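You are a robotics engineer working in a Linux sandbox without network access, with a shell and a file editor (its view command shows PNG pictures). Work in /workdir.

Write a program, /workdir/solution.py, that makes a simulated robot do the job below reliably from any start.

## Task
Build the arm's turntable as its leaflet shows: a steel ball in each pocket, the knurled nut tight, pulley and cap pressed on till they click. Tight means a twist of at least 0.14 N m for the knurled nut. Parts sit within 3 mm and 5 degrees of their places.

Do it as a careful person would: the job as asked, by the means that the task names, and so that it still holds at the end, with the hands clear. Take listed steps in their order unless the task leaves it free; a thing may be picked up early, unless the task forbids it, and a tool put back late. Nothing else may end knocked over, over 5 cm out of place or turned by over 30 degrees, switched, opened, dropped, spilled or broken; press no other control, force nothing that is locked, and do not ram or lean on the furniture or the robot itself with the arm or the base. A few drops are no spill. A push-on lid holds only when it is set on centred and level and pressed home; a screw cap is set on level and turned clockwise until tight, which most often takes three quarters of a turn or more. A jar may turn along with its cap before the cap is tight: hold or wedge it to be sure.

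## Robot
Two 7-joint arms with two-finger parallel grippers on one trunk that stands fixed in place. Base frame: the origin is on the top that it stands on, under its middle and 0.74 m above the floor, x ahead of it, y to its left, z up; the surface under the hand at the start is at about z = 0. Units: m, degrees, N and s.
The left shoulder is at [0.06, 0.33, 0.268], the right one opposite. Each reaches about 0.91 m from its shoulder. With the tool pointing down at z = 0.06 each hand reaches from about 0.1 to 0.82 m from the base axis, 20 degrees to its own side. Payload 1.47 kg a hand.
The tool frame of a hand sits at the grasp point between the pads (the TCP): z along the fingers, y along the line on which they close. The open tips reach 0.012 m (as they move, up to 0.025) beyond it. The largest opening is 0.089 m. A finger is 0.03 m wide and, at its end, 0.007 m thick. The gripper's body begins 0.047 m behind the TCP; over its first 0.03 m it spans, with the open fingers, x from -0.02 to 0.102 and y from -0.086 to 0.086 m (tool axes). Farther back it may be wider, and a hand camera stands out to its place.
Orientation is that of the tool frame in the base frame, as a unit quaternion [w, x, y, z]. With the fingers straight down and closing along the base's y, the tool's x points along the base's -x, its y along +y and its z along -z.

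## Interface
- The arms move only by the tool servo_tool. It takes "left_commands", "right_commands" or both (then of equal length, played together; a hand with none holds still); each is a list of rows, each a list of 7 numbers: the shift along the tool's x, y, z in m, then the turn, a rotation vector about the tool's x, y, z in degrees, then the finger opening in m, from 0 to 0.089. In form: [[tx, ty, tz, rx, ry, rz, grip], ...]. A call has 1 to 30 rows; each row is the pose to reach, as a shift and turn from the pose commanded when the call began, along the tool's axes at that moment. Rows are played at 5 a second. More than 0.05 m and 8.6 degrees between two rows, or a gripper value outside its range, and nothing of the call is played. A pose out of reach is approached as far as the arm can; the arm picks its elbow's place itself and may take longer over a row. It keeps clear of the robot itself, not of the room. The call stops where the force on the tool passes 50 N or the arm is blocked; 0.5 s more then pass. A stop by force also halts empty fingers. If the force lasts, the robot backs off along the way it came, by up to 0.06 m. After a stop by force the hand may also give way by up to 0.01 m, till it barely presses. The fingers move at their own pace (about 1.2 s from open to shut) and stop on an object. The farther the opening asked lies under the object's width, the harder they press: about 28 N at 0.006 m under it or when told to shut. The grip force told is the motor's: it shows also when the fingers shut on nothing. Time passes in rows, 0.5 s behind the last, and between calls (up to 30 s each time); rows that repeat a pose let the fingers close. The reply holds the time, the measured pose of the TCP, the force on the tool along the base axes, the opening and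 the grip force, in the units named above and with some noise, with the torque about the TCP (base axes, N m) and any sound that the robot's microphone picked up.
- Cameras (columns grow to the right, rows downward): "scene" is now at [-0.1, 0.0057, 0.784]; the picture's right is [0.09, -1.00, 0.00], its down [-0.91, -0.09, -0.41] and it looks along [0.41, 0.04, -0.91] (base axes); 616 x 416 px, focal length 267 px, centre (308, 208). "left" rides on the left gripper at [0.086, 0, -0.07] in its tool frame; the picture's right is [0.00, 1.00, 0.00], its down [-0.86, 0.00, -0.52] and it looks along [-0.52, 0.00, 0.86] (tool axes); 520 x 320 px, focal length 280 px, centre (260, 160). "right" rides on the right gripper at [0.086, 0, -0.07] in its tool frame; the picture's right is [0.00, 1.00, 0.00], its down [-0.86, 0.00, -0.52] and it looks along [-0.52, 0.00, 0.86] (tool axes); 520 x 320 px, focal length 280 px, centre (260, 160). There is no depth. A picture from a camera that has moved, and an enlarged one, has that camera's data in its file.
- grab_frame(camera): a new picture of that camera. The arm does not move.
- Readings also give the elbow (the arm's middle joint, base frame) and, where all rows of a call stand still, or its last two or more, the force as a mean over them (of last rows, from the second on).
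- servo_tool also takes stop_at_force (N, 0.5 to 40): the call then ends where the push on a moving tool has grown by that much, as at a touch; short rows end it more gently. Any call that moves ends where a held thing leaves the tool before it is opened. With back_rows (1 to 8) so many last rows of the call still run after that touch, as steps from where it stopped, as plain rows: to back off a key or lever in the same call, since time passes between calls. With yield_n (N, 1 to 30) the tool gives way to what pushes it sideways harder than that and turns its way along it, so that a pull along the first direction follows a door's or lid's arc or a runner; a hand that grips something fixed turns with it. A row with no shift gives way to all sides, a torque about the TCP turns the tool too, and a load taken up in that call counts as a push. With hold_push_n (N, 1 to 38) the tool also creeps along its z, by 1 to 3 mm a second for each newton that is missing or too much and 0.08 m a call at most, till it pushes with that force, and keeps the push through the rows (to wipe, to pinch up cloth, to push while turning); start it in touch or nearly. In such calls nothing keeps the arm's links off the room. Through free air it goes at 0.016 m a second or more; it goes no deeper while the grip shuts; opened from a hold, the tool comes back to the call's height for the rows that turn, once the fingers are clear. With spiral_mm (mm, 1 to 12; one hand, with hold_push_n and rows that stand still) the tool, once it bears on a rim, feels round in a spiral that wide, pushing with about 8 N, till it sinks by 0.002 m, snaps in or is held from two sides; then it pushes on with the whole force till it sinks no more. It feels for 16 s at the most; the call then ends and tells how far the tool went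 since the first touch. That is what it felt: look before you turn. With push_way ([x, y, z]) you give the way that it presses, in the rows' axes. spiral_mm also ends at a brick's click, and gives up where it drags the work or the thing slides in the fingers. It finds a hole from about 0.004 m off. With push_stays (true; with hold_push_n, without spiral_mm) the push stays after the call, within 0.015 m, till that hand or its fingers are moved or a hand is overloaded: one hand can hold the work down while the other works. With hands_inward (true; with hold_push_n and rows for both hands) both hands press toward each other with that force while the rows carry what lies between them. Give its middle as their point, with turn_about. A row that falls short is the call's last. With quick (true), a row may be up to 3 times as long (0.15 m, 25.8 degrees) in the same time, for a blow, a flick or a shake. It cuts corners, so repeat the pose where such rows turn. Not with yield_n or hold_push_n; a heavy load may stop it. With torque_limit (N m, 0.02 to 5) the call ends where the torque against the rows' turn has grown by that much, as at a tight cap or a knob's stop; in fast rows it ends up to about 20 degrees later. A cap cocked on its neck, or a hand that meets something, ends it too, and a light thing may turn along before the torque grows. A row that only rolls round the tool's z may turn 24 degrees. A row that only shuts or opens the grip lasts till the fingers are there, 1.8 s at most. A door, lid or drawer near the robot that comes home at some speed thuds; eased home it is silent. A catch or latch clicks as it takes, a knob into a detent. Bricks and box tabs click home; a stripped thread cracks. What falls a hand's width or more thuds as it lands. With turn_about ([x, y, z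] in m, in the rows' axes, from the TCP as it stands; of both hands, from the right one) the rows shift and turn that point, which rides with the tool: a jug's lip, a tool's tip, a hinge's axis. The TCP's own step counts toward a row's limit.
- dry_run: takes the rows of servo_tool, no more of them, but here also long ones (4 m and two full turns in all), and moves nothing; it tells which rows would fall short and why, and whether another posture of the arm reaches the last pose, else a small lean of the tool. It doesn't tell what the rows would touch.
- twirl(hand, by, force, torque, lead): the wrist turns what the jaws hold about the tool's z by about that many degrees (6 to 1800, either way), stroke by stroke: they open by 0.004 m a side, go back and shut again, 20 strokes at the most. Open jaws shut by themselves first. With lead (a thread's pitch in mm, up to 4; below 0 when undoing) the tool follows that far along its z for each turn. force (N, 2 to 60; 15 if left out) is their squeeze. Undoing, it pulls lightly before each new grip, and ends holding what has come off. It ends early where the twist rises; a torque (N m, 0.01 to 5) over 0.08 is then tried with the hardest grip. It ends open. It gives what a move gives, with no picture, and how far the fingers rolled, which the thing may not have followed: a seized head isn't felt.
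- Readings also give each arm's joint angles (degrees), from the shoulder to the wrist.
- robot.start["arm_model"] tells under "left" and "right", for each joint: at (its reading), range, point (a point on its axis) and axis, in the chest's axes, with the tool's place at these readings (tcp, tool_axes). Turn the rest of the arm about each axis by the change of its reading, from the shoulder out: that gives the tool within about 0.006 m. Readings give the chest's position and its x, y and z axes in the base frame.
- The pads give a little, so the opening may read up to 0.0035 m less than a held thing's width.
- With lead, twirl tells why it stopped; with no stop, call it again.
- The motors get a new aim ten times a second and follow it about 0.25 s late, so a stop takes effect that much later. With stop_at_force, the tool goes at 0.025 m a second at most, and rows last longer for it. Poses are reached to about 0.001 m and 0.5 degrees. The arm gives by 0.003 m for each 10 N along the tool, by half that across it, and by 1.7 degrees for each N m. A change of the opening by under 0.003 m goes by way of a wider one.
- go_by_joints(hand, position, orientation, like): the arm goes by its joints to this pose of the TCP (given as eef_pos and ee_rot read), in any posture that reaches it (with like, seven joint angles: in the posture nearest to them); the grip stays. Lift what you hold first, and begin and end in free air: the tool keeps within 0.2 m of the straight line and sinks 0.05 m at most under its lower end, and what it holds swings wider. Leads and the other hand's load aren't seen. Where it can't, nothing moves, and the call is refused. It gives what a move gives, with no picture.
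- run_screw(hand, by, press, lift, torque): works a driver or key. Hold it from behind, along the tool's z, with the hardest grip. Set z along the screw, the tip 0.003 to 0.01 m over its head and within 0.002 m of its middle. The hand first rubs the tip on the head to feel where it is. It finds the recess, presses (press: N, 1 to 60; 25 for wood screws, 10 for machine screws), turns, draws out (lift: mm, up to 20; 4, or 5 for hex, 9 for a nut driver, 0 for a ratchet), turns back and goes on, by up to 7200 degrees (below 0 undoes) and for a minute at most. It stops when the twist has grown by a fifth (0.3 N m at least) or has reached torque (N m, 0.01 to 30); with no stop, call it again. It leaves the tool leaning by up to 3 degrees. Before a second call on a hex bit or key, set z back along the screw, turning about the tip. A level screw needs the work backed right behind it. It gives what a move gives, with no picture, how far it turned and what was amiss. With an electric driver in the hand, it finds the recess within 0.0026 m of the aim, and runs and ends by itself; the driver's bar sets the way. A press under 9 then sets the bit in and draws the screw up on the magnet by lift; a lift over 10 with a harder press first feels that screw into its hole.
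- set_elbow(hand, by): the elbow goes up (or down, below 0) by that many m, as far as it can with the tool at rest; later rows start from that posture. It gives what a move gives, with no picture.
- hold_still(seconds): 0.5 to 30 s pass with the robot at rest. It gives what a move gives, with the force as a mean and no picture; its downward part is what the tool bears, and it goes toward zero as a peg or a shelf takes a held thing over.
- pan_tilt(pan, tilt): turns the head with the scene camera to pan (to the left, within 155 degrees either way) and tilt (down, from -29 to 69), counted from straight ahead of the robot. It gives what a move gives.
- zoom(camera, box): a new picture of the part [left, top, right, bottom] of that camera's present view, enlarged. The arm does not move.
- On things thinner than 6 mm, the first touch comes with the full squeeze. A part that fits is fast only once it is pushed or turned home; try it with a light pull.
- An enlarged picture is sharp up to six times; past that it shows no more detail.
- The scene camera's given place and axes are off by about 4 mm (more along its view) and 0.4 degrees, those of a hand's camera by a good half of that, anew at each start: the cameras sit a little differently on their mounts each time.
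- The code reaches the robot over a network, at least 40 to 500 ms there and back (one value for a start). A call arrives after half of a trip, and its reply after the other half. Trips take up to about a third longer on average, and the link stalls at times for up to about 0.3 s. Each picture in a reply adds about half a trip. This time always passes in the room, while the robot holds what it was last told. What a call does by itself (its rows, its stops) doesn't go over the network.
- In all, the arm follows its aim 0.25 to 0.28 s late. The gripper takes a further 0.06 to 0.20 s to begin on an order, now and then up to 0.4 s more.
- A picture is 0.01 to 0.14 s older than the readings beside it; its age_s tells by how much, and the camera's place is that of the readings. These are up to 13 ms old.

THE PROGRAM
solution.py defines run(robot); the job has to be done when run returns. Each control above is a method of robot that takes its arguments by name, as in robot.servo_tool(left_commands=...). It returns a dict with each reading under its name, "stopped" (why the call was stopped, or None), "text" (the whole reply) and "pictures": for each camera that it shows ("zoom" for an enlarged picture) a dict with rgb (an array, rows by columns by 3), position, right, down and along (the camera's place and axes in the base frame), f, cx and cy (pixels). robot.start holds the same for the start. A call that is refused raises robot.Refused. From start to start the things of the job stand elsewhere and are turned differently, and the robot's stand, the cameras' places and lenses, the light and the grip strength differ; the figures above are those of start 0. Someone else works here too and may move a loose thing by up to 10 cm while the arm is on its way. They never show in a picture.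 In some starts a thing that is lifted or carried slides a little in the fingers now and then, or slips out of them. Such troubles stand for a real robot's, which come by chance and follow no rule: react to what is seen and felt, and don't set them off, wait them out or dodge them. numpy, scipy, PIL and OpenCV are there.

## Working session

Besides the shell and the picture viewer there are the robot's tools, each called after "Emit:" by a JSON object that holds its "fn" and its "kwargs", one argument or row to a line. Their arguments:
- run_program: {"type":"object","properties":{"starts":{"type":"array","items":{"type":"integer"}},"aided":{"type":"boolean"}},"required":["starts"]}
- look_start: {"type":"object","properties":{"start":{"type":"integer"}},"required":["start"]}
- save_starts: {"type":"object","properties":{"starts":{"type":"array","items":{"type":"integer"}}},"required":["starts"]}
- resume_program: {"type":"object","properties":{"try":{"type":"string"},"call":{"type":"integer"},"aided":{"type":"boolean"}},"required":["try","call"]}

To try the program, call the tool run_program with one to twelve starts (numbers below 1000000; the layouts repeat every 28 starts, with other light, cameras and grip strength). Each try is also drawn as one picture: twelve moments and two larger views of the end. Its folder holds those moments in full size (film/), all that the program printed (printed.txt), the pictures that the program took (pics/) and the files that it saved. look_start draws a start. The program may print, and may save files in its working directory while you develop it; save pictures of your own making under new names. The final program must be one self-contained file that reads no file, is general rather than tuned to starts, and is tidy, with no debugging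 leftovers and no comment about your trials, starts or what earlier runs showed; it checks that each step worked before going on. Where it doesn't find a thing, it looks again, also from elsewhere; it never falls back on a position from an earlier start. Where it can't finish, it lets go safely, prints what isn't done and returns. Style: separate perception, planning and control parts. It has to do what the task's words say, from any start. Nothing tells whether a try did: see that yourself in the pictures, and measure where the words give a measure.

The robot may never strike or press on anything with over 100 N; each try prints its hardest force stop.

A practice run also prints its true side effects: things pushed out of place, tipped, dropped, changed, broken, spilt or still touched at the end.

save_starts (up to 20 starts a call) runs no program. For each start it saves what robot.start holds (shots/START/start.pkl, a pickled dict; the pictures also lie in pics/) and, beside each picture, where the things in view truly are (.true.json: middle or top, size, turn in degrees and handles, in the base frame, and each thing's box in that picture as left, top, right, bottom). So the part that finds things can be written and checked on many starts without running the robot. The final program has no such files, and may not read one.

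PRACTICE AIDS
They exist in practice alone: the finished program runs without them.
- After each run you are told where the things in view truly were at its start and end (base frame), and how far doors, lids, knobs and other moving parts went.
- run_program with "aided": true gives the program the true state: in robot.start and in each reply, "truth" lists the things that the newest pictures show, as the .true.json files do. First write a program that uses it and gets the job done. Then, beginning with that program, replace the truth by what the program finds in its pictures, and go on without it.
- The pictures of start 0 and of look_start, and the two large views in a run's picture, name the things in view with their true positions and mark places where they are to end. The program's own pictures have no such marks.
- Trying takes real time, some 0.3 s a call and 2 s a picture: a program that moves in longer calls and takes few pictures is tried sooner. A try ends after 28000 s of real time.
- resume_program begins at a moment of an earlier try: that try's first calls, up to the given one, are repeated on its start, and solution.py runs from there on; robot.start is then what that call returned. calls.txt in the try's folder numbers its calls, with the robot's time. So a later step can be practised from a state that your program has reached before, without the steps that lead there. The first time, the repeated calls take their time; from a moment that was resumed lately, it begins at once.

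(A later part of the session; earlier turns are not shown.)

```bash
cd /workdir; head -c 29000 src/30_perception.py
```

```text
# ---------------------------------------------------------------- perception

GREY_FROM_WOOD = np.array([-0.10, 0.19])   # step in (log R/G, log B/G) from the table's wood to neutral grey
HUES = {'red': (-27, 16, 0.25), 'orange': (-55, -28, 0.38), 'yellow': (-90, -58, 0.38),
        'blue': (110, 155, 0.38), 'green': (185, 235, 0.18)}   # range of hue, least strength


def log_colour(rgb):
    return np.log(rgb.astype(np.float32) + 6)


def chroma(logs):
    return logs[..., ::2] - logs[..., 1:2]


def commonest_chroma(rgb):
    """The tint of the table, in a picture that is mostly of the table."""
    logs = log_colour(cv2.blur(rgb, (5, 5))[::3, ::3]).reshape(-1, 3)
    tints = chroma(logs)
    tints = tints[(logs[:, 1] > np.log(70)) & (tints[:, 0] - tints[:, 1] > 0.36)]
    centre = np.median(tints, 0)
    for width in (0.15, 0.08, 0.04, 0.04):
        centre = np.average(tints, 0, 1e-9 + np.exp(-0.5 * (norm(tints - centre) / width) ** 2))
    return centre


def colour_maps(rgb, wood):
    """For each colour name, how far each pixel is of that colour (0 to 1); under 'light', its log brightness."""
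    logs = log_colour(cv2.GaussianBlur(rgb, (0, 0), 0.7))
    tint = chroma(logs) - (wood + GREY_FROM_WOOD).astype(np.float32)
    strength, hue = norm(tint), np.degrees(np.arctan2(tint[..., 1], tint[..., 0]))
    greyness = 1 + tint @ GREY_FROM_WOOD / (GREY_FROM_WOOD @ GREY_FROM_WOOD)
    maps = {}
    for name, (low, high, least) in HUES.items():
        beside = abs((hue - (low + high) / 2 + 180) % 360 - 180) - (high - low) / 2
        maps[name] = ramp(beside, 4, -4) * ramp(strength, least, 1.45 * least)
    woody = ramp(norm(tint + GREY_FROM_WOOD), 0.15, 0.1)
    lit = logs[..., 1][woody > 0.9]
    maps['light'] = logs[..., 1] - (np.percentile(lit, 60) if lit.size > 0.05 * woody.size else np.log(150))
    maps['dark'] = ramp(maps['light'], -0.55, -0.8) * ramp(strength, 0.4, 0.28)
    maps['pale'] = ramp(maps['light'], -0.75, -0.5) * ramp(greyness, 0.42, 0.66) * ramp(strength, 0.24, 0.16)
    maps['wood'] = woody * ramp(maps['light'], -1.1, -0.8)
    maps['table'] = np.maximum(maps['wood'], maps['green'])
    return {name: values.astype(np.float32) for name, values in maps.items()}


class View:
    """A picture, the pose that it was taken from, and the pixels that the robot does not hide."""

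    def __init__(self, picture, wood):
        self.rgb = np.ascontiguousarray(picture['rgb'], np.uint8)
        self.focal, self.centre = picture['f'], np.array([picture['cx'], picture['cy']]) - 0.5
        axes = np.array([picture['right'], picture['down'], picture['along']]).T
        self.told = self.pose = Pose(np.array(picture['position']), from_rotvec(to_rotvec(axes)))
        self.clear = np.ones(self.rgb.shape[:2], np.float32)
        self.logs = cv2.GaussianBlur(log_colour(self.rgb), (0, 0), 0.8)
        self.colours = colour_maps(self.rgb, wood)

    def project(self, points, pose=None):
        local = (pose or self.pose).local(points)
        return self.centre + self.focal * local[..., :2] / np.maximum(local[..., 2:], 1e-3)

    def pixel_size(self, point):
        return self.pose.local(point)[2] / self.focal

    def without(self, solids):
        """This view with convex solids masked out, each given by its corner points."""
        view = copy(self)
        view.clear = self.clear.copy()
        for corners in solids:
            ahead = corners[self.pose.local(corners)[:, 2] > 0.01]
            if len(ahead):
                cv2.fillConvexPoly(view.clear, cv2.convexHull(self.project(ahead).astype(np.int32)), 0.0)
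        return view

    def against_anything(self, part):
        """This view with all that lacks a part's main colour counted as the table."""
        view = copy(self)
        view.colours = {**self.colours, 'table': 1 - self.colours[part.colour]}
        return view

    @staticmethod
    def sample(image, pixels):
        """Values of an image at pixels (rows, columns, 2); 0 outside it."""
        return cv2.remap(image, pixels.astype(np.float32), None, cv2.INTER_LINEAR)

    def sees(self, points):
        return self.sample(self.clear, self.project(np.reshape(points, (1, -1, 3))))[0] > 0.99

    def colour_map(self, colour):
        return 1 - self.colours[colour[4:]] if colour.startswith('not ') else self.colours[colour]

    def mean(self, colour, points):
        """The mean of a colour map over those of the points that show."""
        pixels = self.project(np.reshape(points, (1, -1, 3)))
        clear = self.sample(self.clear, pixels)
        return float(np.sum(self.sample(self.colour_map(colour), pixels) * clear) / max(clear.sum(), 1))


class Overhead:
    """A square grid over the table on which a view is seen as from straight above."""

    def __init__(self, view, centre, half, step=None):
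        self.view = view
        self.step = step or max(0.001, 0.8 * view.pixel_size(centre), half / 250)
        ticks = np.arange(-half, half, self.step)
        self.points = np.stack(np.meshgrid(centre[0] + ticks, centre[1] + ticks, [centre[2]], indexing='ij'), -1)[:, :, 0]
        self.pixels = {}

    def image(self, source, height):
        if height not in self.pixels:
            self.pixels[height] = self.view.project(self.points + height * UP)
        return self.view.sample(source, self.pixels[height])

    def ring_mean(self, colour, ring):
        """The mean of a colour map over a ring round each grid point, and the share of the ring that shows."""
        inner, outer, height = mm(*ring)
        reach = int(outer / self.step) + 1
        radii = np.hypot(*np.mgrid[-reach:reach + 1, -reach:reach + 1])
        kernel = ramp(radii - inner / self.step, -0.5, 0.5) * ramp(outer / self.step - radii, -0.5, 0.5)
        kernel = (kernel / kernel.sum()).astype(np.float32)
        total, seen = (cv2.filter2D(self.image(image, height), -1, kernel, borderType=cv2.BORDER_CONSTANT)
                       for image in (self.view.colour_map(colour) * self.view.clear, self.view.clear))
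        return total / np.maximum(seen, 0.05), seen

    def likeness(self, part):
        """How much each grid point looks like the foot of a part (0 to 1)."""
        score = 1.0
        for colour, ring in part.patches:
            mean, shown = self.ring_mean(colour, ring)
            plenty = ramp(mean, 0.55, 0.9) if colour.startswith('not ') else ramp(mean, 0.35, 0.75)
            score = score * (0.8 * plenty + 0.2 * np.clip(mean, 0, 1)) * ramp(shown, 0.4, 0.85 - 4 * part.radius)
        if part.contrast:
            lighter, darker, by = part.contrast
            excess = self.ring_mean('light', lighter)[0] - self.ring_mean('light', darker)[0] - by
            score = score * (0.9 * ramp(excess, -0.12, 0.05) + 0.1 * ramp(excess, 0, 0.6))
        return score.astype(np.float32)

    def lumpiness(self, part):
        """How much more of a part's colour there is at each grid point than round it, however the part may lie."""
        radius, _ = 1000 * part.body[0]
        (inside, shown), (outside, _) = (self.ring_mean(part.colour, (radius * inner, radius * outer, 0))
                                         for inner, outer in ((0, 1), (1.3, 1.7)))
        return ((inside - outside) * ramp(shown, 0.2, 0.6)).astype(np.float32)


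@dataclass(eq=False)
class Thing:
    """A part found lying somewhere, and what has been tried on it."""
    part: Part
    foot: np.ndarray
    score: float = 1.0
    axis: np.ndarray = field(default_factory=UP.copy)
    stray: bool = False      # it has fallen, and does not stand upright on the table
    examined: bool = False   # it is known how it lies
    doubts: int = 0
    tried_yaws: list = field(default_factory=list)
    tried_arms: list = field(default_factory=list)

    @property
    def belief(self):
        return self.score - 0.12 * self.doubts

    @property
    def middle(self):
        return self.foot + self.part.height / 2 * self.axis


def detect(view, centre, half, parts, least=0.55):
    """The parts that a view shows standing in a square round centre, at its height."""
    overhead, peaks, things = Overhead(view, centre, half + max(part.radius for part in parts) + 0.01), [], []
    for part in parts:
        score = overhead.likeness(part)
        smooth = cv2.GaussianBlur(score, (0, 0), max(0.6, 0.001 / overhead.step))
        highest = ndimage.maximum_filter(smooth, 2 * int(part.radius / overhead.step) + 1)
        peaks += [Thing(part, overhead.points[i, j].copy(), float(score[i, j]))
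                  for i, j in np.argwhere((smooth >= highest) & (score > least))]
    for peak in sorted(peaks, key=lambda thing: -thing.score - 10 * thing.part.radius):
        if all(apart(peak.foot, other.foot) > 0.75 * (peak.part.radius + other.part.radius)
               or (peak.part is TRAY_RING) != (other.part is TRAY_RING) for other in things):
            things.append(peak)
    return [thing for thing in things if np.all(abs(thing.foot - centre) <= half)]


def detect_at_any_height(views, centre, part):
    """The places near a centre, at whatever height, where several views agree on a part; the likeliest first."""
    views, step = [view.against_anything(part) for view in views], max(0.001, part.radius / 25)
    heights, scores = np.arange(-0.008, 0.11, 0.004), []
    for height in heights:
        overheads = [Overhead(view, at_height(centre, height), 0.09 + 2 * part.radius, step) for view in views]
        scores.append(np.mean([overhead.likeness(part) for overhead in overheads], 0))
    scores, things = ndimage.gaussian_filter(np.array(scores), 0.7), []
    peaks = (scores >= ndimage.maximum_filter(scores, (9, 13, 13))) & (scores > 0.45)
    for peak in np.argwhere(peaks):
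        low, high = np.maximum(peak - (4, 6, 6), 0), peak + (5, 7, 7)
        around = scores[tuple(map(slice, low, high))]
        level, row, column = low + ndimage.center_of_mass(np.maximum(around - 0.75 * scores[tuple(peak)], 0))
        foot = at_height(overheads[0].points[0, 0], heights[0]) + (step * row, step * column, 0.004 * level)
        things.append(Thing(part, foot, float(scores[tuple(peak)])))
    return sorted(things, key=lambda thing: -thing.score)


def on_tray(view, thing):
    return view.mean('green', thing.foot + circle(thing.part.radius + 0.006, TRAY_TOP, round_angles(24))) > 0.4


def seen_higher(eye, thing, height):
    """The foot that a thing has if it looks the same from a camera, but stands at another height."""
    sight = eye - thing.foot - thing.part.height * (0.5 if thing.part is BALL else 0.8) * UP
    return thing.foot + (height - thing.foot[2]) * sight / sight[2]


def height_on_tray(part, measured):
    """The likeliest height of a part's foot on the tray: only the washer lies anyhow across its rings."""
    if part is WASHER:
        return float(np.clip(measured, TRAY_TOP, TRAY_RING.height))
    return TRAY_RING.height if measured > TRAY_RING.height and part is not BALL else TRAY_TOP


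class Outline:
    """The edges of a part at a guessed pose, and how sharp the picture is across each of their points."""

    def __init__(self, view, part, pose, reach):
        eye = pose.local(view.pose.position)
        if part is BALL:
            pose = self.facing(pose.place([0, 0, part.radius]), view.pose.position, part.radius)
        angles = round_angles(96)
        rings = [(radius, np.where(circle(1, 0, angles) @ eye > radius, near, far)) for radius, far, near in part.edges]
        self.points, beside = (pose.place(np.concatenate([circle(radius, z, angles + step) for radius, z in rings]))
                               for step in (0, 1e-3))
        self.pixels = view.project(self.points)
        self.across = unit(view.project(beside) - self.pixels)[:, ::-1] * [1, -1]
        self.pixel = view.pixel_size(pose.position)
        self.offsets = np.arange(-int(2.4 * reach / self.pixel) - 12, int(2.4 * reach / self.pixel) + 13) / 2
        lines = self.pixels[:, None] + self.across[:, None] * self.offsets[:, None]
        self.shown = ndimage.minimum_filter1d(view.sample(view.clear, lines), 9, axis=1) > 0.99
        profile = 0.5 * view.sample(view.colours[part.hue], lines)[..., None] if part.hue else view.sample(view.logs, lines)
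        self.change = 2 * norm(ndimage.gaussian_filter1d(profile, 1.5, axis=1, order=1))

    @staticmethod
    def facing(centre, eye, radius):
        """The pose in which a ball's equator is its outline."""
        sight = unit(eye - centre)
        side = unit(np.cross([1.0, 0.0, 0.0], sight))
        return Pose(centre - radius * sight, np.stack([np.cross(side, sight), side, sight], 1))

    def sharpness(self):
        """Edge strength (0 to 1) along each line across the outline, less that of the surroundings."""
        strength = self.change / (self.change + 0.04)
        narrow, wide = (ndimage.gaussian_filter1d(strength, max(2 * width / self.pixel, least), axis=1)
                        for width, least in ((0.0002, 0.7), (0.001, 6)))
        return (narrow - wide) * self.shown

    def strongest(self):
        """The points that show a clear edge nearby: their places, the edges' pixels, and the ways across."""
        change = self.change * self.shown * np.exp(-0.5 * (self.offsets / 3) ** 2)
        rows, best = np.arange(len(change)), change[:, 1:-1].argmax(1) + 1
        before, peak, after = (self.change[rows, best + k] for k in (-1, 0, 1))
        offset = self.offsets[best] + np.clip((before - after) / (2 * (before - 2 * peak + after) - 1e-9), -1, 1) / 2
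        clear = self.shown[rows, best] & (change[rows, best] > 0.5 * np.median(peak))
        return self.points[clear], (self.pixels + self.across * offset[:, None])[clear], self.across[clear]


def fit(view, part, pose, reach):
    """Slide a part's outline sideways onto the picture's edges: the best pose, and how well it agrees (0 to about 1)."""
    def gains(points, across, ways):
        return np.stack([dot(view.project(points + 1e-4 * way) - view.project(points), across) / 1e-4 for way in ways])

    for span in (reach, reach / 2, max(reach / 8, 0.0004)):
        outline = Outline(view, part, pose, max(span, 0.002))
        ticks = np.linspace(-span, span, 31)
        shifts = np.stack(np.meshgrid(ticks, ticks), -1).reshape(-1, 2)
        columns = 2 * (shifts @ gains(outline.points, outline.across, pose.axes.T[:2]) - outline.offsets[0])
        rows = np.broadcast_to(np.arange(len(outline.points)), columns.shape)
        scores = view.sample(outline.sharpness().astype(np.float32), np.stack([columns, rows], -1)).sum(1)
        pose = pose.shifted(pose.axes[:, :2] @ shifts[scores.argmax()])
    shown = outline.shown[:, len(outline.offsets) // 2]
    support = float(4 * scores.max() / max(shown.sum(), 0.4 * len(shown)))
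    if part.hue and support > 0.3:
        points, pixels, across = Outline(view, part, pose, 0.001).strongest()
        outward = unit(pose.local(points) * [1, 1, 0]) @ pose.axes.T
        slopes = gains(points, across, [*pose.axes.T[:2], outward]) / 1000
        misses = dot(pixels - view.project(points), across)
        solved = least_squares(lambda x: np.append(x @ slopes - misses, x), np.zeros(3), loss='soft_l1', f_scale=0.5)
        pose = pose.shifted(pose.axes[:, :2] @ solved.x[:2] / 1000)
    return pose, support


def fit_at_any_distance(view, part, pose):
    """As fit, for a camera whose place is known only roughly."""
    sight = unit(pose.position - view.pose.position)
    fits = [fit(view, part, pose.shifted(depth * sight), 0.014) for depth in np.linspace(-0.015, 0.015, 11)]
    return max(fits, key=lambda result: result[1])


def height_on_spindle(views, part, centre):
    """The height at which a part shows on the spindle, or None."""
    heights = np.arange(part.seat, max(BASE.height, part.seat + 0.008) + 0.001, 0.002)
    supports = [np.mean([fit(view, part, Pose(at_height(centre, height)), 0.001)[1] for view in views])
                for height in heights]
    return heights[np.argmax(supports)] if max(supports) > part.crisp * (2 if part.hue else 1) else None


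class Silhouette:
    """Compares a view with the widest cylinder of a part in many poses at once, by its edges and its colour."""

    def __init__(self, view, part):
        self.view, self.colour = view, view.colours[part.colour]
        dx, dy = (cv2.Sobel(view.logs, -1, *order, scale=1 / 8) for order in ((1, 0), (0, 1)))
        self.edges = np.dstack([dot(dy, dy) - dot(dx, dx), -2 * dot(dx, dy)])   # their directions, as doubled angles
        self.edges /= (dot(dx, dx) + dot(dy, dy) + 0.001)[..., None]
        radius, end, angles = part.edges[0, 0], part.waist - part.boss, round_angles(20) + np.pi / 20
        rings = [(ring, end, angles) for ring, height, _ in part.edges if height < part.waist + end + 0.001]
        rings.append((radius, -end, angles[:10]))
        sides = np.array(list(product((radius, -radius), [0], (-0.6 * end, 0, 0.6 * end))))
        self.points = np.vstack([circle(*ring) for ring in rings] + [sides])
        self.steps = np.vstack([circle(ring * np.pi / 10, 0, at + np.pi / 2) for ring, _, at in rings]
                               + [np.tile(0.67 * end * UP, (len(sides), 1))])
        self.face = circle(np.mean(part.patches[0][1][:2]) / 1000, end, angles)
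        self.wall, self.wall_area = circle(radius, 0, angles[2:8]), 4 * end / (np.pi * radius) * (part is not BEARING)
        margin = 0.001 + 0.06 * radius
        self.halo = circle(radius + margin, np.repeat([-1, 1], 10) * (end + margin), angles)

    def evidence(self, centres, axes, blur):
        """For the edges, the colour inside and the colour outside: what each pose gains, and the share that shows."""
        view, sight = self.view, unit(self.view.pose.position - centres)
        axes = axes * np.where(dot(axes, sight) < 0, -1, 1)[:, None]
        side = unit(np.cross(sight, axes))
        frames = np.stack([side, np.cross(axes, side), axes], 1)
        sigma = max(0.5, blur / view.pixel_size(centres[0]))
        edges, colour = (cv2.GaussianBlur(image, (0, 0), sigma) for image in (self.edges, self.colour))
        rim, ahead, inside, halo = (view.project(centres[:, None] + points @ frames) for points in (
            self.points, self.points + 0.01 * self.steps, np.vstack([self.face, self.wall]), self.halo))
        u, v = np.moveaxis(unit(ahead - rim), -1, 0)
        agreement = dot(view.sample(edges, rim), np.stack([u * u - v * v, 2 * u * v], -1)) * np.hypot(1, sigma / 2)
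        facing = dot(axes, sight)[:, None] + 1e-6
        areas = np.hstack([area.repeat(len(points), 1) / len(points) for area, points in (
            (facing, self.face), (self.wall_area * np.sqrt(abs(1 - facing ** 2)), self.wall))])
        terms = []
        for values, pixels, weights in ((agreement, rim, norm(ahead - rim)), (view.sample(colour, inside), inside, areas),
                                        (view.sample(colour, halo), halo, np.ones(halo.shape[:2]))):
            shares = weights * view.sample(view.clear, pixels) / weights.sum(1, keepdims=True)
            terms.append((dot(values, shares), shares.sum(1)))
        return np.moveaxis(terms, 1, 0)


def locate(views, part, near):
    """A part that lies anyhow with its waist near a point; a score over 0.8 says that it really is there."""
    silhouettes, random = [Silhouette(view, part) for view in views], np.random.default_rng(0)
    axes = np.vstack([UP, circle(0.5, 0.87, round_angles(4)), circle(1, 0, round_angles(10)[:5])])
    best = np.hstack([np.tile(near, (len(axes), 1)), axes])[:, None].repeat(5, 1)   # a few poses bred from each axis
    spread = np.repeat([0.002 + 0.15 * part.radius, 0.25], 3)
    for scale in np.geomspace(1, 0.05, 18):
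        poses = np.hstack([best, best.repeat(9, 1) + scale * spread * random.normal(size=(len(axes), 45, 6))])
        poses[..., 3:] = unit(poses[..., 3:])
        centres, directions = np.hsplit(poses.reshape(-1, 6), 2)
        gains, shown = np.mean([one.evidence(centres, directions, scale * spread[0] / 2) for one in silhouettes], 0)
        edges, inside, outside = gains / np.maximum(shown, 0.4)
        scores = 0.7 * edges + 0.3 * (inside - outside)
        best = np.take_along_axis(poses, np.argsort(-scores.reshape(len(axes), -1))[:, :5, None], 1)
    winner = scores.argmax()
    axis = top_end(views, part, centres[winner], directions[winner])
    axis = UP * np.sign(axis[2]) if abs(axis[2]) > 0.993 else axis
    score = min(edges[winner] / 0.6, inside[winner] / 0.85)
    return Thing(part, centres[winner] - part.waist * axis, float(score), axis, stray=True)


def top_end(views, part, waist, axis):
    """The axis, pointing to the part's top: the post of the nut, the magnet of the cap, else the upper end."""
    def evidence(way):
        top = waist + (part.height - part.waist) * way
        spot = Pose(top, tilting_to(way)).place(circle(0.002, 0, round_angles(8)))
        return sum(ramp(unit(view.pose.position - top) @ way, 0.1, 0.4) * (0.6 - view.mean(part.colour, spot))
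                   for view in views if view.sees(spot).all())

    return max((axis, -axis), key=evidence if part in (NUT, CAP) else lambda way: way[2])


def lumps(views, part, centre, half, heights):
    """The points in a box at which the views agree on a lump of a part's colour, the plainest first."""
    step, reach = max(0.002, part.radius / 10), half + 1.7 * part.radius
    levels = [[Overhead(view, at_height(centre, height), reach, step) for view in views] for height in heights]
    scores = np.array([np.mean([overhead.lumpiness(part) for overhead in level], 0) for level in levels])
    scores = ndimage.gaussian_filter(scores, 0.7)
    peaks = np.argwhere((scores >= ndimage.maximum_filter(scores, (7, 11, 11))) & (scores > 0.08))
    points = [levels[level][0].points[i, j] for level, i, j in sorted(peaks, key=lambda peak: -scores[tuple(peak)])]
    return [point for point in points if np.all(abs(point - centre)[:2] <= half)]


def triangulate(part, sightings, guess):
    """The foot of a part from (camera position, fitted foot) pairs, held weakly to a guessed height."""
    lift = 0.5 * part.height * UP
    matrix, vector = 1e-3 * np.outer(UP, UP), 1e-3 * (guess[2] + lift[2]) * UP
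    for eye, foot in sightings:
        sight = unit(foot + lift - eye)
        square = np.eye(3) - np.outer(sight, sight)
        matrix, vector = matrix + square, vector + square @ eye
    return np.linalg.solve(matrix, vector) - lift


def calibrate(views, feet):
    """From views of the base's white ring: the camera's error on its mount, the base's foot, and the misfit in pixels."""
    edges = [Outline(view, BASE, Pose(foot), 0.001).strongest() for view, foot in zip(views, feet)]

    def misfits(x):
        error = Pose(x[:3], from_rotvec(x[3:6]))
        return np.concatenate([dot(view.project(points - foot + x[6:], view.told @ error) - pixels, across)
                               for view, foot, (points, pixels, across) in zip(views, feet, edges)])

    def with_priors(x):
        return np.concatenate([misfits(x), x[:3] / 0.003, x[3:6] / 0.006, x[8:] / 0.003])

    start = np.concatenate([np.zeros(6), np.mean(feet, 0)])
    x = least_squares(with_priors, least_squares(with_priors, start, x_scale=1e-3).x,
                      loss='soft_l1', f_scale=0.5, x_scale=1e-3).x
    return Pose(x[:3], from_rotvec(x[3:6])), x[6:], float(np.median(abs(misfits(x))))


def pocket_angles(view, foot, earlier=None):
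    """The directions of the cage's pockets; with earlier ones given, in their order."""
    angles = round_angles(180)
    pixels = view.project(foot + circle(np.linspace(0.045, 0.059, 8)[:, None], 0.0215, angles))
    clear, gap = view.sample(view.clear, pixels), view.sample(view.colour_map('not orange'), pixels)
    wave = np.sum(clear * (gap - np.average(gap, weights=clear + 1e-9)) * np.exp(1j * POCKETS * angles))
    first = 0.0 if earlier is None else earlier[0]
    return first + np.angle(wave * np.exp(-1j * POCKETS * first)) / POCKETS + round_angles(POCKETS)


def holds_ball(view, pocket):
    """Whether a pocket shows a ball, which is lighter than the cage round it; None where it is hidden."""
    middle = pocket + BALL.radius * UP
    facing = Outline.facing(middle, view.pose.position, BALL.radius)
    face = facing.place(circle(np.array([[0.002], [0.0045], [0.007]]), BALL.radius, round_angles(16)))
    if view.sees(face).mean() < 0.8:
        return None
    cage = view.mean('light', pocket + circle(0.0135, CAGE.body[0, 1], round_angles(24)))
    return view.mean('light', face) > cage + 0.15 and view.mean('not orange', face) > 0.5


def backdrop_front(view, rows):
    """For each y, the x at which a leaflet stands; else a limit for the wall, or a near one where that is hidden."""
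    xs = np.arange(0.44, 0.85, 0.004)
    pixels = view.project(np.stack(np.meshgrid(xs, rows, [0.0]), -1)[:, :, 0])
    hidden = view.sample(view.clear, pixels) < 0.5
    paper, covered, blue = (view.sample(view.colour_map(colour), pixels) for colour in ('pale', 'not wood', 'blue'))

    def beyond(values, count):
        return ndimage.uniform_filter1d(values, count, axis=1, origin=-(count // 2), mode='nearest')

    begins = (paper > 0.5) & (beyond(np.maximum(covered, hidden), 24) > 0.85) & (beyond(blue, 6) < 0.4) & ~hidden
    feet = xs[begins.argmax(1)][begins[:, xs < 0.62].any(1)]
    wall = 0.18 + (np.median(feet) if len(feet) else 0.5)
    begins |= (hidden & (xs > wall - 0.15)) | (xs > wall)
    return ndimage.median_filter(ndimage.grey_opening(xs[begins.argmax(1)], 3), 7)
```

```bash
cd /workdir; tail -c +29001 src/30_perception.py
```

```text
(no output)
```

```bash
cd /workdir; head -c 29500 src/40_planning.py
```

```text
# ---------------------------------------------------------------- planning

CAMERA_MOUNT = Pose(np.array([0.0857, 0.0, -0.0695]),
                    Rotation.from_euler('YZ', [-31.13, 90], degrees=True).as_matrix())
WIDEST = 0.089
FINGER_CORNER = 0.014
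HOVER, STANDOFF = 0.11, 0.04
PITCH_RANGE = (-55, 30)   # within which the gripper's body clears the table
YAWS = np.arange(0, 360, 15)
BACKDROP_ROWS = np.arange(-1.2, 1.2, 0.02)
BACKDROP_LEAN = np.radians(30)
ROBOT_CYLINDERS = np.array([   # x, y, radius, top: the mast and the arms' columns
    (0.0, 0.0, 0.05, 0.06), (0.05, 0.0, 0.032, 0.11), (-0.01, 0.0, 0.035, 0.25), (-0.045, 0.0, 0.04, 0.5),
    (-0.085, 0.0, 0.045, 0.85), (0.06, 0.33, 0.07, 0.03), (0.06, -0.33, 0.07, 0.03),
    (0.06, 0.33, 0.06, 0.34), (0.06, -0.33, 0.06, 0.34)])
MAST_CYLINDERS = ROBOT_CYLINDERS[:5]


class Kinematics:
    """Forward and closed-form inverse kinematics of one arm; angles in radians."""

    def __init__(self, model, chest):
        self.axes = unit(model['axis'])
        self.points = np.array(model['point']) + chest
        self.low, self.high = np.radians(model['range']).T
        turns, shifts = self.links(-np.radians(model['at']))
        self.axes = turned(turns, self.axes)
        self.points = turned(turns, self.points) + shifts
        told = Pose(np.array(model['tcp']) + chest, from_rotvec(to_rotvec(np.array(model['tool_axes']).T)))
        self.tool = Pose(shifts[6], turns[6]) @ told
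        self.shoulder = self.points[1]

    def links(self, q):
        """Turn (..., 7, 3, 3) and shift (..., 7, 3) of each link from its zero place."""
        turn, shift, turns, shifts = np.eye(3), np.zeros(3), [], []
        for i in range(7):
            joint = rotation(self.axes[i], q[..., i])
            shift = shift + turned(turn, self.points[i] - joint @ self.points[i])
            turn = turn @ joint
            turns.append(turn)
            shifts.append(shift)
        return np.stack(turns, -3), np.stack(shifts, -2)

    def forward(self, q):
        turns, shifts = self.links(q)
        return Pose(shifts[6], turns[6]) @ self.tool

    def joints(self, q):
        """The places (..., 4, 3) of the shoulder, the elbow and the two wrist joints."""
        turns, shifts = self.links(q)
        return (turned(turns, self.points) + shifts)[..., [1, 3, 4, 6], :]

    def inverse(self, pose):
        """All postures (n, 7) that reach a pose, sampled along the last joint."""
        a, shoulder, elbow, wrist = self.axes, self.shoulder, self.points[3], self.points[4]
        q7 = np.tile(np.arange(self.low[6], self.high[6], np.radians(3)), 4)
        swing_side = np.repeat([1, -1, 1, -1], len(q7) // 4)
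        lift_side = np.repeat([1, 1, -1, -1], len(q7) // 4)
        hand = pose @ self.tool.inverse()
        link6 = hand.axes @ rotation(a[6], -q7)
        reach = hand.place(self.points[6]) + link6 @ (wrist - self.points[6]) - shoulder
        upper, fore = shoulder - elbow, wrist - elbow
        bend = (upper @ upper + fore @ fore - dot(reach, reach)) / (2 * norm(upper) * norm(fore))
        q4 = angle_about(a[3], fore, upper) % (2 * np.pi) - np.arccos(np.clip(bend, -1, 1))
        joint4 = rotation(a[3], q4)
        line, straight = unit(reach), unit(joint4 @ fore - upper)
        pivot = unit(np.cross(straight, line))
        aim = rotation(pivot, angle_about(pivot, straight, line))
        axis5, axis6 = turned(aim, joint4 @ a[4]), link6 @ a[5]
        fixed = dot(line, axis5) * dot(line, axis6)
        cosine, sine = dot(axis5, axis6) - fixed, dot(np.cross(line, axis5), axis6)
        lean = -fixed / np.maximum(np.hypot(cosine, sine), 1e-9)
        link3 = rotation(line, np.arctan2(sine, cosine) + swing_side * np.arccos(np.clip(lean, -1, 1))) @ aim
        axis2 = unit(np.cross(a[0], link3 @ a[2])) * lift_side[:, None]
        q1 = angle_about(a[0], a[1], axis2)
        q2 = angle_about(axis2, rotation(a[0], q1) @ a[2], link3 @ a[2])
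        q3 = angle_about(link3 @ a[2], axis2, link3 @ a[1])
        link4 = link3 @ joint4
        q5 = angle_about(link4 @ a[4], link4 @ a[5], axis6)
        q6 = angle_about(axis6, link4 @ a[4], link6 @ a[4])
        q = np.stack([q1, q2, q3, q4, q5, q6, q7], -1)
        return q[(abs(bend) < 1) & (abs(lean) < 1) & np.all((q > self.low) & (q < self.high), -1)]

    def posture(self, pose, near):
        """The easiest posture for a pose, with the elbow up and the wrist not flipped, and its cost; inf if none."""
        q = self.inverse(pose)
        q = q[(abs(q[:, 2]) < 1.9) & (abs(q[:, 4]) < 1.9) & (q[:, 5] > 0.05)]
        if not len(q):
            return None, np.inf
        joints = self.joints(q)
        swing = dot(joints[:, 1] - self.shoulder, unit(np.cross(UP, joints[:, 3] - self.shoulder)))
        cost = 0.3 * (q[:, 2] ** 2 + q[:, 4] ** 2) + 20 * swing ** 2 + 0.25 * abs(q - near).max(1)
        cost += np.sum(ramp(np.minimum(q - self.low, self.high - q), 0.3, 0.0) ** 2, 1) * 3
        links = joints[:, :-1] + np.linspace(0, 1, 6)[:, None, None, None] * np.diff(joints, axis=1)
        cost += 3 * ramp(q[:, 3], 0.7, 0.2) + 10 * ramp(cylinder_gap(links, MAST_CYLINDERS).min((0, 2)), 0.12, 0.05)
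        gripper = pose.place([[0.0, 0.0, 0.0], [0.05, 0.0, -0.06], [0.0, 0.0, -0.2]])
        cost += 6 * ramp(apart(gripper, self.shoulder * [1, -1, 1]).min(), 0.23, 0.17)
        return q[cost.argmin()], float(cost.min())

    def resting(self, place, near):
        """The posture that has the hand upright at a place, with its last joint in the middle of its range."""
        return self.posture(Pose(place, hand_axes(self.bearing(place) + 180)), near)[0]

    def bearing(self, point):
        """The direction from the shoulder to a point, in degrees."""
        return np.degrees(np.arctan2(*(point - self.shoulder)[1::-1]))


def fingertip(opening):
    """How far the fingertips, which swing on their links, reach beyond the TCP."""
    return np.sqrt(0.055 ** 2 - (opening / 2 - 0.009035) ** 2) - 0.02974


def hand_boxes(opening):
    """The gripper as (corner, opposite corner, spacing of test points, comfortable gap), in the tool frame."""
    y, z = opening / 2, fingertip(opening)
    finger = [((-0.015, y, z - 0.012), (0.015, y + 0.007, z), 0.004, 0.004),
              ((-0.016, y, z - 0.04), (0.016, y + 0.007, z - 0.012), 0.009, 0.006),
              ((-0.009, y + 0.007, z - 0.04), (0.009, y + 0.014, z - 0.006), 0.008, 0.004),
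              ((-0.012, y + 0.002, z - 0.045), (0.012, y + 0.028, z - 0.032), 0.012, 0.008),
              ((-0.012, y + 0.002, z - 0.065), (0.012, y + 0.05, z - 0.045), 0.012, 0.012)]
    return [(np.multiply(low, (1, side, 1)), np.multiply(high, (1, side, 1)), spacing, gap)
            for side in (1, -1) for low, high, spacing, gap in finger] + [
        (np.array([-0.02, -0.086, -0.077]), np.array([0.102, 0.086, -0.047]), 0.016, 0.015),
        (np.array([-0.04, -0.04, -0.25]), np.array([0.04, 0.04, -0.1]), 0.04, 0.03)]


@lru_cache(maxsize=32)
def hand_points(opening):
    """Test points on the gripper, each with the gap that is comfortable for it."""
    rows = []
    for low, high, spacing, gap in hand_boxes(opening):
        ticks = (np.linspace(a, b, int(np.ceil(abs(b - a) / spacing)) + 1) for a, b in zip(low, high))
        rows += [(*point, gap) for point in product(*ticks)]
    return np.array(rows)


def part_solids(part, pose, margin=0.001):
    """The corner points of each cylinder of a part."""
    return [pose.place(circle(radius + margin, np.array([[0], [top + margin]]), round_angles(20)).reshape(-1, 3))
            for radius, top in part.body]


def part_cylinders(part, foot):
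    return [(foot[0], foot[1], radius, foot[2] + top) for radius, top in part.body]


def cylinder_gap(points, cylinders):
    """Distance from each point to the nearest of upright cylinders (x, y, radius, top); below 0 inside one."""
    beside = np.hypot(points[..., :1] - cylinders[:, 0], points[..., 1:2] - cylinders[:, 1]) - cylinders[:, 2]
    above = points[..., 2:] - cylinders[:, 3]
    return np.where((beside > 0) & (above > 0), np.hypot(beside, above), np.maximum(beside, above)).min(-1)


@dataclass
class Obstacles:
    """Upright cylinders, the table, and the backdrop that leans back from a line on the table."""
    cylinders: np.ndarray
    front: np.ndarray

    def crowding(self, pose, points):
        """0 where the test points have room at a pose, 1 where one touches, more where it is inside something."""
        places, comfort = pose.place(points[:, :3]), points[:, 3]
        near = self.cylinders[apart(self.cylinders, pose.position) < self.cylinders[:, 2] + 0.2]
        gaps = places[:, 2] + 0.002
        if len(near):
            gaps = np.minimum(gaps, cylinder_gap(places, near))
        front = np.interp(places[:, 1], BACKDROP_ROWS, ndimage.minimum_filter1d(self.front, 3))
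        behind = (front - places[:, 0]) * np.cos(BACKDROP_LEAN) + places[:, 2] * np.sin(BACKDROP_LEAN)
        behind = np.minimum(behind, self.front.max() - places[:, 0])
        return max(0.0, np.max(1 - gaps / comfort), np.max(1 - behind / np.maximum(2 * comfort, 0.015)))


@dataclass(frozen=True, eq=False)
class Grip:
    """How a part sits in a hand: the hand's pitch for setting it down, and the part's middle in the tool frame."""
    part: Part
    pitch: float
    middle: np.ndarray
    lean: np.ndarray = field(default_factory=UP.copy)   # the part's axis at that pitch, with the hand at yaw 0
    endwise: bool = False                               # the pads bear on its ends

    @property
    def width(self):
        return self.part.height if self.endwise else self.part.width

    def hand(self, foot, yaw):
        """The pose of the hand that has the part resting on a place."""
        axes = hand_axes(yaw, self.pitch)
        return Pose(foot + self.part.depth(self.lean) * UP - axes @ self.middle, axes)

    def held(self, hand):
        """The pose of the part in a hand."""
        axes = hand.axes @ hand_axes(0, self.pitch).T @ tilting_to(self.lean)
        return Pose(hand.place(self.middle) - self.part.height / 2 * axes[:, 2], axes)

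    def seen_at(self, foot, hand):
        """This grip with the part where it was seen to be."""
        return replace(self, middle=hand.local(foot + self.part.height / 2 * self.held(hand).axes[:, 2]))

    def points(self):
        """Test points on the hand and on what it holds."""
        radii, heights = self.part.body[0, :, None, None] * [[[0.3], [0.65], [1], [1]], [[0], [0], [0], [1]]]
        rims = self.held(Pose(np.zeros(3))).place(circle(radii, heights, round_angles(24)).reshape(-1, 3))
        return np.vstack([hand_points(self.width), np.column_stack([rims, np.full(len(rims), 0.012)])])


def middle_in_hand(width, pitch, along, below):
    """A part's middle in the tool frame, if the line of the fingertips passes so far below it, that far off centre."""
    return np.array([along, 0.0, fingertip(width)]) + below * hand_axes(0, pitch)[2]


def corner_drop(pitch, along):
    """How much lower a corner of the fingertips is than a point on their line."""
    return abs(np.sin(np.radians(pitch))) * (FINGER_CORNER - np.sign(pitch) * along)


def grips(part):
    """Ways to grip a part, with their costs: upright, off centre, or pitched with a corner of the fingers."""
    ways = [(0, 0.0, 0.0), (0, 0.008, 0.5), (0, -0.008, 0.5)]
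    corner = 0.011 if part is WASHER else 0.008
    ways += [(pitch, np.sign(pitch) * corner, cost) for pitch, cost in ((12, 0.9), (-12, 0.9), (21, 1.4), (-21, 1.4), (30, 2.2))]
    for pitch, along, cost in ways:
        tips = max(part.tips, corner_drop(pitch, along) + max(part.tips - 0.002, 0))
        yield Grip(part, pitch, middle_in_hand(part.width, pitch, along, part.height / 2 - tips)), cost


def plain_grasps(thing):
    """Hand pose, cost, yaw and grip of each way to take a thing that is more or less upright."""
    frame = Pose(thing.foot, tilting_to(thing.axis))
    for (grip, cost), yaw in product(grips(thing.part), YAWS):
        yield frame @ grip.hand(np.zeros(3), yaw), cost + 2 * needs_fresh_grip(thing, grip), yaw, grip


def righting_grasps(thing):
    """The same for a thing on its side or upside down: to pitch it until it tips the right way, or just to move it."""
    part, tilt, depth = thing.part, tilt_of(thing.axis), thing.part.depth(thing.axis)
    turn = min(tilt - 35, 70)
    yaws = YAWS if tilt > 179 else np.degrees(np.arctan2(*thing.axis[1::-1])) + 90 * np.arange(4)
    for yaw, pitch, change, along, tips in product(yaws, (-45, -30, -15, 0, 15, 30), (-turn, turn, 0),
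                                                   (0, 0.008, -0.008), (0.003, 0.007)):
        axes, endwise = hand_axes(yaw, pitch), change == 0
        lean = hand_axes(0, pitch + change) @ axes.T @ thing.axis
        below = min(depth - max(tips, corner_drop(pitch, along) + 0.002), 0.008)
        grip = Grip(part, pitch + change, None, lean, endwise)
        grip = replace(grip, middle=middle_in_hand(grip.width, pitch, along, below))
        serves = abs(lean[1]) > 0.95 if endwise else tilt_of(lean) < tilt - turn + 1
        if serves and below > 0 and PITCH_RANGE[0] - 1 < grip.pitch < PITCH_RANGE[1] + 1:
            if grip.hand(np.zeros(3), 0).place(hand_points(grip.width)[:, :3])[:, 2].min() > -0.004:
                cost = 5 * endwise + abs(pitch) / 20 + 60 * abs(along) + ramp(below, 0.005, 0)
                yield Pose(thing.middle - axes @ grip.middle, axes), cost, yaw, grip


def needs_fresh_grip(thing, grip):
    """The nut has to turn about the tool's axis, and the thin washer has to lie level and deep between the pads."""
    if thing.part is NUT:
        return bool(grip.pitch or norm(grip.middle[:2]) > 0.0025)
    return thing.part is WASHER and bool(grip.pitch or thing.foot[2] > 0)


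def approach_opening(grip):
    return grip.width + (0.006 if grip.part is WASHER else 0.01)


@dataclass
class Choice:
    """A pose of a hand that is on offer, its test points, and what the planner found out about it."""
    pose: Pose
    points: np.ndarray
    cost: float
    yaw: float = 0.0
    grip: Grip = None
    crowding: float = None
    posture: np.ndarray = None


def best_choice(kinematics, joints, choices, obstacles, approached=False):
    """The best choice in reach by room and posture, or None. If it is approached, the posture is for hovering."""
    queue = sorted((choice.cost, number, choice) for number, choice in enumerate(choices))
    while queue:
        _, number, choice = heappop(queue)
        if choice.posture is not None:
            return choice
        if choice.crowding is None:
            choice.crowding = obstacles.crowding(choice.pose, choice.points)
            choice.cost += 3 * choice.crowding ** 2 + 6 * (choice.crowding > 1)
        elif approached and any(obstacles.crowding(choice.pose.backed(by), choice.points) > 0.8 for by in (STANDOFF, HOVER)):
            continue
        else:
            choice.posture, effort = kinematics.posture(choice.pose, joints)
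            if approached and effort < np.inf:
                choice.posture, effort_behind = kinematics.posture(choice.pose.backed(HOVER), joints)
                effort = max(effort, effort_behind)
            choice.cost += effort
        if choice.cost < 30:
            heappush(queue, (choice.cost, number, choice))
    return None


def degrees_apart(a, b, period=360):
    return abs((a - b + period / 2) % period - period / 2)


def grasp_choices(thing):
    """Grasps for a thing, dearer where the like has been tried before."""
    for pose, cost, yaw, grip in righting_grasps(thing) if tilt_of(thing.axis) > 50 else plain_grasps(thing):
        tries = sum(degrees_apart(yaw, tried, 180) < 25 for tried in thing.tried_yaws)
        yield Choice(pose, hand_points(approach_opening(grip)), cost + 2 * tries, yaw, grip)


def placing_choices(grip, foot):
    """Poses that set a held part down; a ball can be turned any way."""
    for pitch, yaw in product((0, 12, 24) if grip.part is BALL else (grip.pitch,), YAWS):
        way = replace(grip, pitch=pitch)
        yield Choice(way.hand(foot, yaw), hand_points(grip.width + 0.006), pitch / 15, yaw, way)


def viewing_choices(target, distance, points, wished_yaw=None, wished_pitch=0):
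    """Poses from which the camera sees a target clear of the fingers."""
    sight = np.array([-np.sin(np.radians(20)), 0.0, np.cos(np.radians(20))])
    for pitch, yaw in product((-15, 0, 15), YAWS):
        axes = hand_axes(yaw, pitch)
        cost = abs(pitch - wished_pitch) / 15 + (0 if wished_yaw is None else degrees_apart(yaw, wished_yaw) / 25)
        yield Choice(Pose(target - axes @ (CAMERA_MOUNT.position + distance * sight), axes), points, cost, yaw)


def joint_route(kinematics, start, goal, points, obstacles, depth=3):
    """Postures to go through, so that straight moves of the joints neither stray, sink far, nor hit anything."""
    poses = [kinematics.forward(start + share * (goal - start)) for share in np.linspace(0, 1, 21)]
    crowding = [obstacles.crowding(pose, points) for pose in poses]
    places = np.array([pose.position for pose in poses])
    sinking = min(places[0, 2], places[-1, 2]) - places[:, 2].min()
    via = None
    if depth and (max(crowding) > max(0.05, crowding[0], crowding[-1]) or sinking > 0.025):
        into_the_open = [np.clip(0.36 - places[10, 0], -0.08, 0.08), 0, max(0.06, sinking + 0.05)]
        via, _ = kinematics.posture(poses[10].shifted(into_the_open), (start + goal) / 2)
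    if via is None and depth and norm(places - np.linspace(places[0], places[-1], 21)).max() > 0.15:
        via = (start + goal) / 2
    if via is None:
        return [goal]
    return (joint_route(kinematics, start, via, points, obstacles, depth - 1)
            + joint_route(kinematics, via, goal, points, obstacles, depth - 1))


def carrying_routes(kinematics, start, goal, points, obstacles):
    """Clear routes of poses, as low as may be, that turn the wrist the way its joint allows."""
    (yaw, pitch), (goal_yaw, goal_pitch) = yaw_and_pitch(start.axes), yaw_and_pitch(goal.axes)
    bearing, goal_bearing = kinematics.bearing(start.position), kinematics.bearing(goal.position)
    turn = (goal_yaw - goal_bearing) % 360 - (yaw - bearing) % 360 + goal_bearing - bearing
    if degrees_apart(yaw, goal_yaw) < 20:
        turn = (goal_yaw - yaw + 180) % 360 - 180
    bearable = np.clip(max(obstacles.crowding(end, points) for end in (start, goal)), 0.05, 0.6)
    lowest = min(start.position[2], goal.position[2])
    for bulge, lift in ((0.0, 0.0), (0.08, 0.0), (0.16, 0.0), (-0.08, 0.0), (0.0, 0.09), (0.16, 0.09)):
        length = apart(start.position, goal.position) + 2 * abs(bulge)
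        route = []
        for share in np.linspace(0, 1, int(max(length / 0.02, abs(turn) / 5, abs(goal_pitch - pitch) / 4)) + 2):
            place = at_height(start.toward(goal, share).position, 0) + [bulge * np.sin(np.pi * share), 0, 0]
            done = ramp(share, 0.2, 0.8) if bulge else share
            pose = Pose(place, hand_axes(yaw + done * turn, pitch + done * (goal_pitch - pitch)))
            raised = (pose.raised(z) for z in np.arange(lowest + lift, 0.3, 0.012))
            route.append(next((pose for pose in raised if obstacles.crowding(pose, points) <= bearable), None))
            if route[-1] is None:
                break
        else:
            heights = ndimage.maximum_filter1d([pose.position[2] for pose in route], 3)
            yield [Pose(at_height(pose.position, z), pose.axes) for pose, z in zip(route, heights)] + [goal]


class Bench:
    """What is known of the table: the loose parts, the backdrop, and the turntable with what is on it."""

    def __init__(self, middle):
        self.turntable, self.mounted = middle, []
        self.pockets, self.filled = None, np.zeros(POCKETS, bool)
        self.things, self.lost, self.taken = [], [], []
        self.upset = set()   # the parts that may no longer stand upright
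        self.front = np.full(len(BACKDROP_ROWS), 0.65)
        self.looks = []

    def seat(self, part):
        return self.turntable + part.seat * UP

    def pocket(self, index):
        return self.turntable + circle(POCKET_CIRCLE, BALL.seat, self.pockets[index])

    def landmark(self):
        """The large part by which the turntable is best seen."""
        return next((part for part in (PLATTER, CAGE) if part in self.mounted), BASE)

    def assembled(self):
        balls = [Thing(BALL, self.pocket(index)) for index in np.flatnonzero(self.filled)]
        return [Thing(part, self.seat(part)) for part in self.mounted if part is not BALL] + balls

    def top(self):
        return max(thing.foot[2] + thing.part.height for thing in self.assembled())

    def supports(self, part):
        """The cylinders that a part may lie on."""
        others = self.assembled() + [other for other in self.things
                                     if other.belief > 0.8 and not other.stray and (other.part is not part or part is BALL)]
        return np.array([cylinder for other in others for cylinder in part_cylinders(other.part, other.foot)
                         if part.radius < 0.02 or cylinder[2] > 0.06])

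    def settle(self, thing):
        """An upright thing seen at a rough height, set on the surface that it seems to lie on."""
        solid, foot = self.supports(thing.part), thing.foot
        tops = np.append(0.0, solid[apart(solid, foot) < solid[:, 2] + thing.part.radius, 3])
        nearest = tops[abs(tops - foot[2]).argmin()]
        height = nearest if abs(nearest - foot[2]) < (0.004 if len(tops) > 1 else 0.009) else foot[2]
        return replace(thing, foot=at_height(foot, height), stray=bool(height > TRAY_RING.height))

    def may_be_stray_ball(self, thing):
        """Whether a ball can lie there, other than in a pocket."""
        return (cylinder_gap(thing.middle, self.supports(BALL)) > 0.005 and thing.foot[2] < 0.035
                and apart(thing.foot, self.turntable) > 0.028
                and min(apart(thing.foot, self.pocket(index)) for index in range(POCKETS)) > 0.009)

    def recognise(self, views, part, place, half):
        """The best match for a part that lies anyhow in a square round a place."""
        if apart(place, self.turntable) < half and (height := height_on_spindle(views, part, self.turntable)):
            return Thing(part, at_height(self.turntable, height), stray=True)

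        def match(near):
            level = np.array([-np.inf, -np.inf, near[2] + min(part.radius, 0.02)])
            overhanging = [np.maximum(solid, level) for solid in self.fixed_solids() if solid[:, 2].max() > level[2]]
            return locate([view.without(overhanging) for view in views], part, near)

        seeds = [*filter(self.in_front, lumps(views, part, place, half, np.arange(0.002, 0.12, 0.006))), place]
        matches = sorted(map(match, seeds[:5]), key=lambda thing: -thing.score)
        thing = max(matches[0], match(matches[0].foot + part.waist * matches[0].axis), key=lambda thing: thing.score)
        return self.settle(thing) if thing.axis[2] == 1 else thing

    def in_front(self, point):
        """Whether a point is between the robot and the backdrop."""
        return 0 < point[0] < np.interp(point[1], BACKDROP_ROWS, self.front) + 0.01

    def adopt(self, found):
        """Take a thing that has been looked over for the only one of its kind."""
        same = [thing for thing in self.things if thing.part is found.part and apart(thing.foot, found.foot) < 0.01]
        found = replace(found, score=1.0, examined=True, tried_yaws=[yaw for thing in same for yaw in thing.tried_yaws],
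                        tried_arms=[arm for thing in same for arm in thing.tried_arms])
        self.things = [thing for thing in self.things if thing.part is not found.part] + [found]
        return found

    def obstacles(self, but=None, turntable=True):
        things = [thing for thing in self.things if thing is not but] + (self.assembled() if turntable else [])
        cylinders = [cylinder for thing in things for cylinder in part_cylinders(thing.part, thing.foot)]
        return Obstacles(np.array([*ROBOT_CYLINDERS, *cylinders]), self.front)

    def fixed_solids(self):
        """The corner points of what hides loose parts: the turntable, the mast and the columns."""
        solids = [solid for thing in self.assembled() for solid in part_solids(thing.part, Pose(thing.foot), 0.003)]
        return solids + [[x, y, 0] + circle(radius, np.array([[0], [min(top, 0.3)]]), round_angles(16)).reshape(-1, 3)
                         for x, y, radius, top in ROBOT_CYLINDERS]

    def note(self, view, centre, half, close):
        """Take in the loose parts that a view shows. A close view also overrules what was seen before."""
        view = view.without(self.fixed_solids())
        found = detect(view, at_height(centre, 0), half, [part for part in ORDER if part not in self.mounted] + [TRAY_RING])
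        earlier = [old for old in self.things if not old.stray]
        found += self.tumbled_things(view, centre, half, found + earlier)
        in_plain_sight = [old for old in earlier if close and np.all(abs(old.foot - centre)[:2] < half - 0.005)
                          and view.sees(old.foot + circle(old.part.radius + 0.008, 0, round_angles(12))).mean() > 0.7]
        for thing in found:
            if thing.part is not TRAY_RING and on_tray(view, thing):
                thing.foot = seen_higher(view.pose.position, thing, TRAY_TOP)
            there = [old for old in earlier if apart(old.foot, thing.foot) < thing.part.radius + 0.005
                     and (old.part is TRAY_RING) == (thing.part is TRAY_RING)]
            same = min((old for old in there if old.part is thing.part), default=None,
                       key=lambda old: apart(old.foot, thing.foot))
            if same:
                earlier.remove(same)
                same.foot = thing.foot if close or thing.score > same.score else same.foot
                same.score = thing.score if same in in_plain_sight else max(same.score, thing.score)
            elif all(old in in_plain_sight or old.score < thing.score for old in there):
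                self.things.append(thing)
        self.things = [thing for thing in self.things if thing not in earlier or thing not in in_plain_sight]
        self.looks.append((view.sees(self.cells()) & np.all(abs(self.cells() - centre)[:, :2] < half, 1)) * (1 + close))

    def tumbled_things(self, view, centre, half, known):
        """What a view shows that may be a tumbled part, where nothing better is known."""
        known, found = [thing for thing in known if thing.score > 0.895 and thing.part is not TRAY_RING], []
        for part in self.upset - {BALL, *self.mounted}:
            places = [place for place in filter(self.in_front, lumps([view], part, centre, half, [part.height / 2]))
                      if all(apart(place, thing.foot) > thing.part.radius + 0.005 for thing in known)]
            found += [Thing(part, at_height(place, 0), min(locate([view], part, place).score, 0.89)) for place in places[:4]]
        return [thing for thing in found if thing.score > 0.55]

    def doubt(self, thing):
        """Put a thing at the back of the queue, and remember to look at it again."""
        thing.doubts += 1
        self.lost.append(thing)

    def next_lead(self, part, only_strays=False):
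        """Take the latest thing of a kind off the list of those to be looked for."""
        lead = next((thing for thing in reversed(self.lost) if thing.part is part and thing.stray >= only_strays), None)
        self.lost = [thing for thing in self.lost if thing is not lead]
        return lead

    def candidates(self, part, least):
        """The things that are believed to be of a kind, the least troublesome first."""
        def trouble(thing):
            return 4 * ramp(thing.belief, 0.9, 0.5) + apart(thing.foot, self.turntable) + 0.5 * len(thing.tried_arms) - thing.stray
        return sorted((thing for thing in self.things if thing.part is part and thing.belief >= least), key=trouble)

    def cells(self, spacing=0.05):
        """A grid over the work area."""
        return np.array([(x, self.turntable[1] + y, 0.0)
                         for x, y in product(np.arange(0.05, 0.61, spacing), np.arange(-0.45, 0.46, spacing))])

    def least_seen(self):
        """The middle of the patch of the work area that has been looked at least."""
        cells = self.cells()
        unseen = 0.3 ** sum(self.looks, np.zeros(len(cells))) * (cylinder_gap(cells, ROBOT_CYLINDERS) > 0.01)
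        unseen *= (apart(cells, self.turntable) > 0.08) * (cells[:, 0] < np.interp(cells[:, 1], BACKDROP_ROWS, self.front))
        unseen *= ramp(apart(cells, self.turntable), 0.7, 0.3)
        return cells[np.argmax((apart(cells[:, None], cells) < 0.13) @ unseen)]

    def free_spots(self, view, part, hand):
        """Places to set a part down, the handiest first: where a view shows bare table, or a part was taken from."""
        cylinders = self.obstacles().cylinders
        patch = circle((part.radius + 0.012) * np.array([[0.3], [0.65], [1]]), 0, round_angles(20)).reshape(-1, 3)

        def bother(spot):
            return (apart(spot, hand) + 3 * ramp(apart(spot, self.turntable), 0.2, 0.5) + ramp(spot[0], 0.2, 0.1)
                    + ramp(cylinder_gap(spot, ROBOT_CYLINDERS), 0.2, 0.1) + ramp(cylinder_gap(spot, cylinders) - part.radius, 0.06, 0))

        b
```

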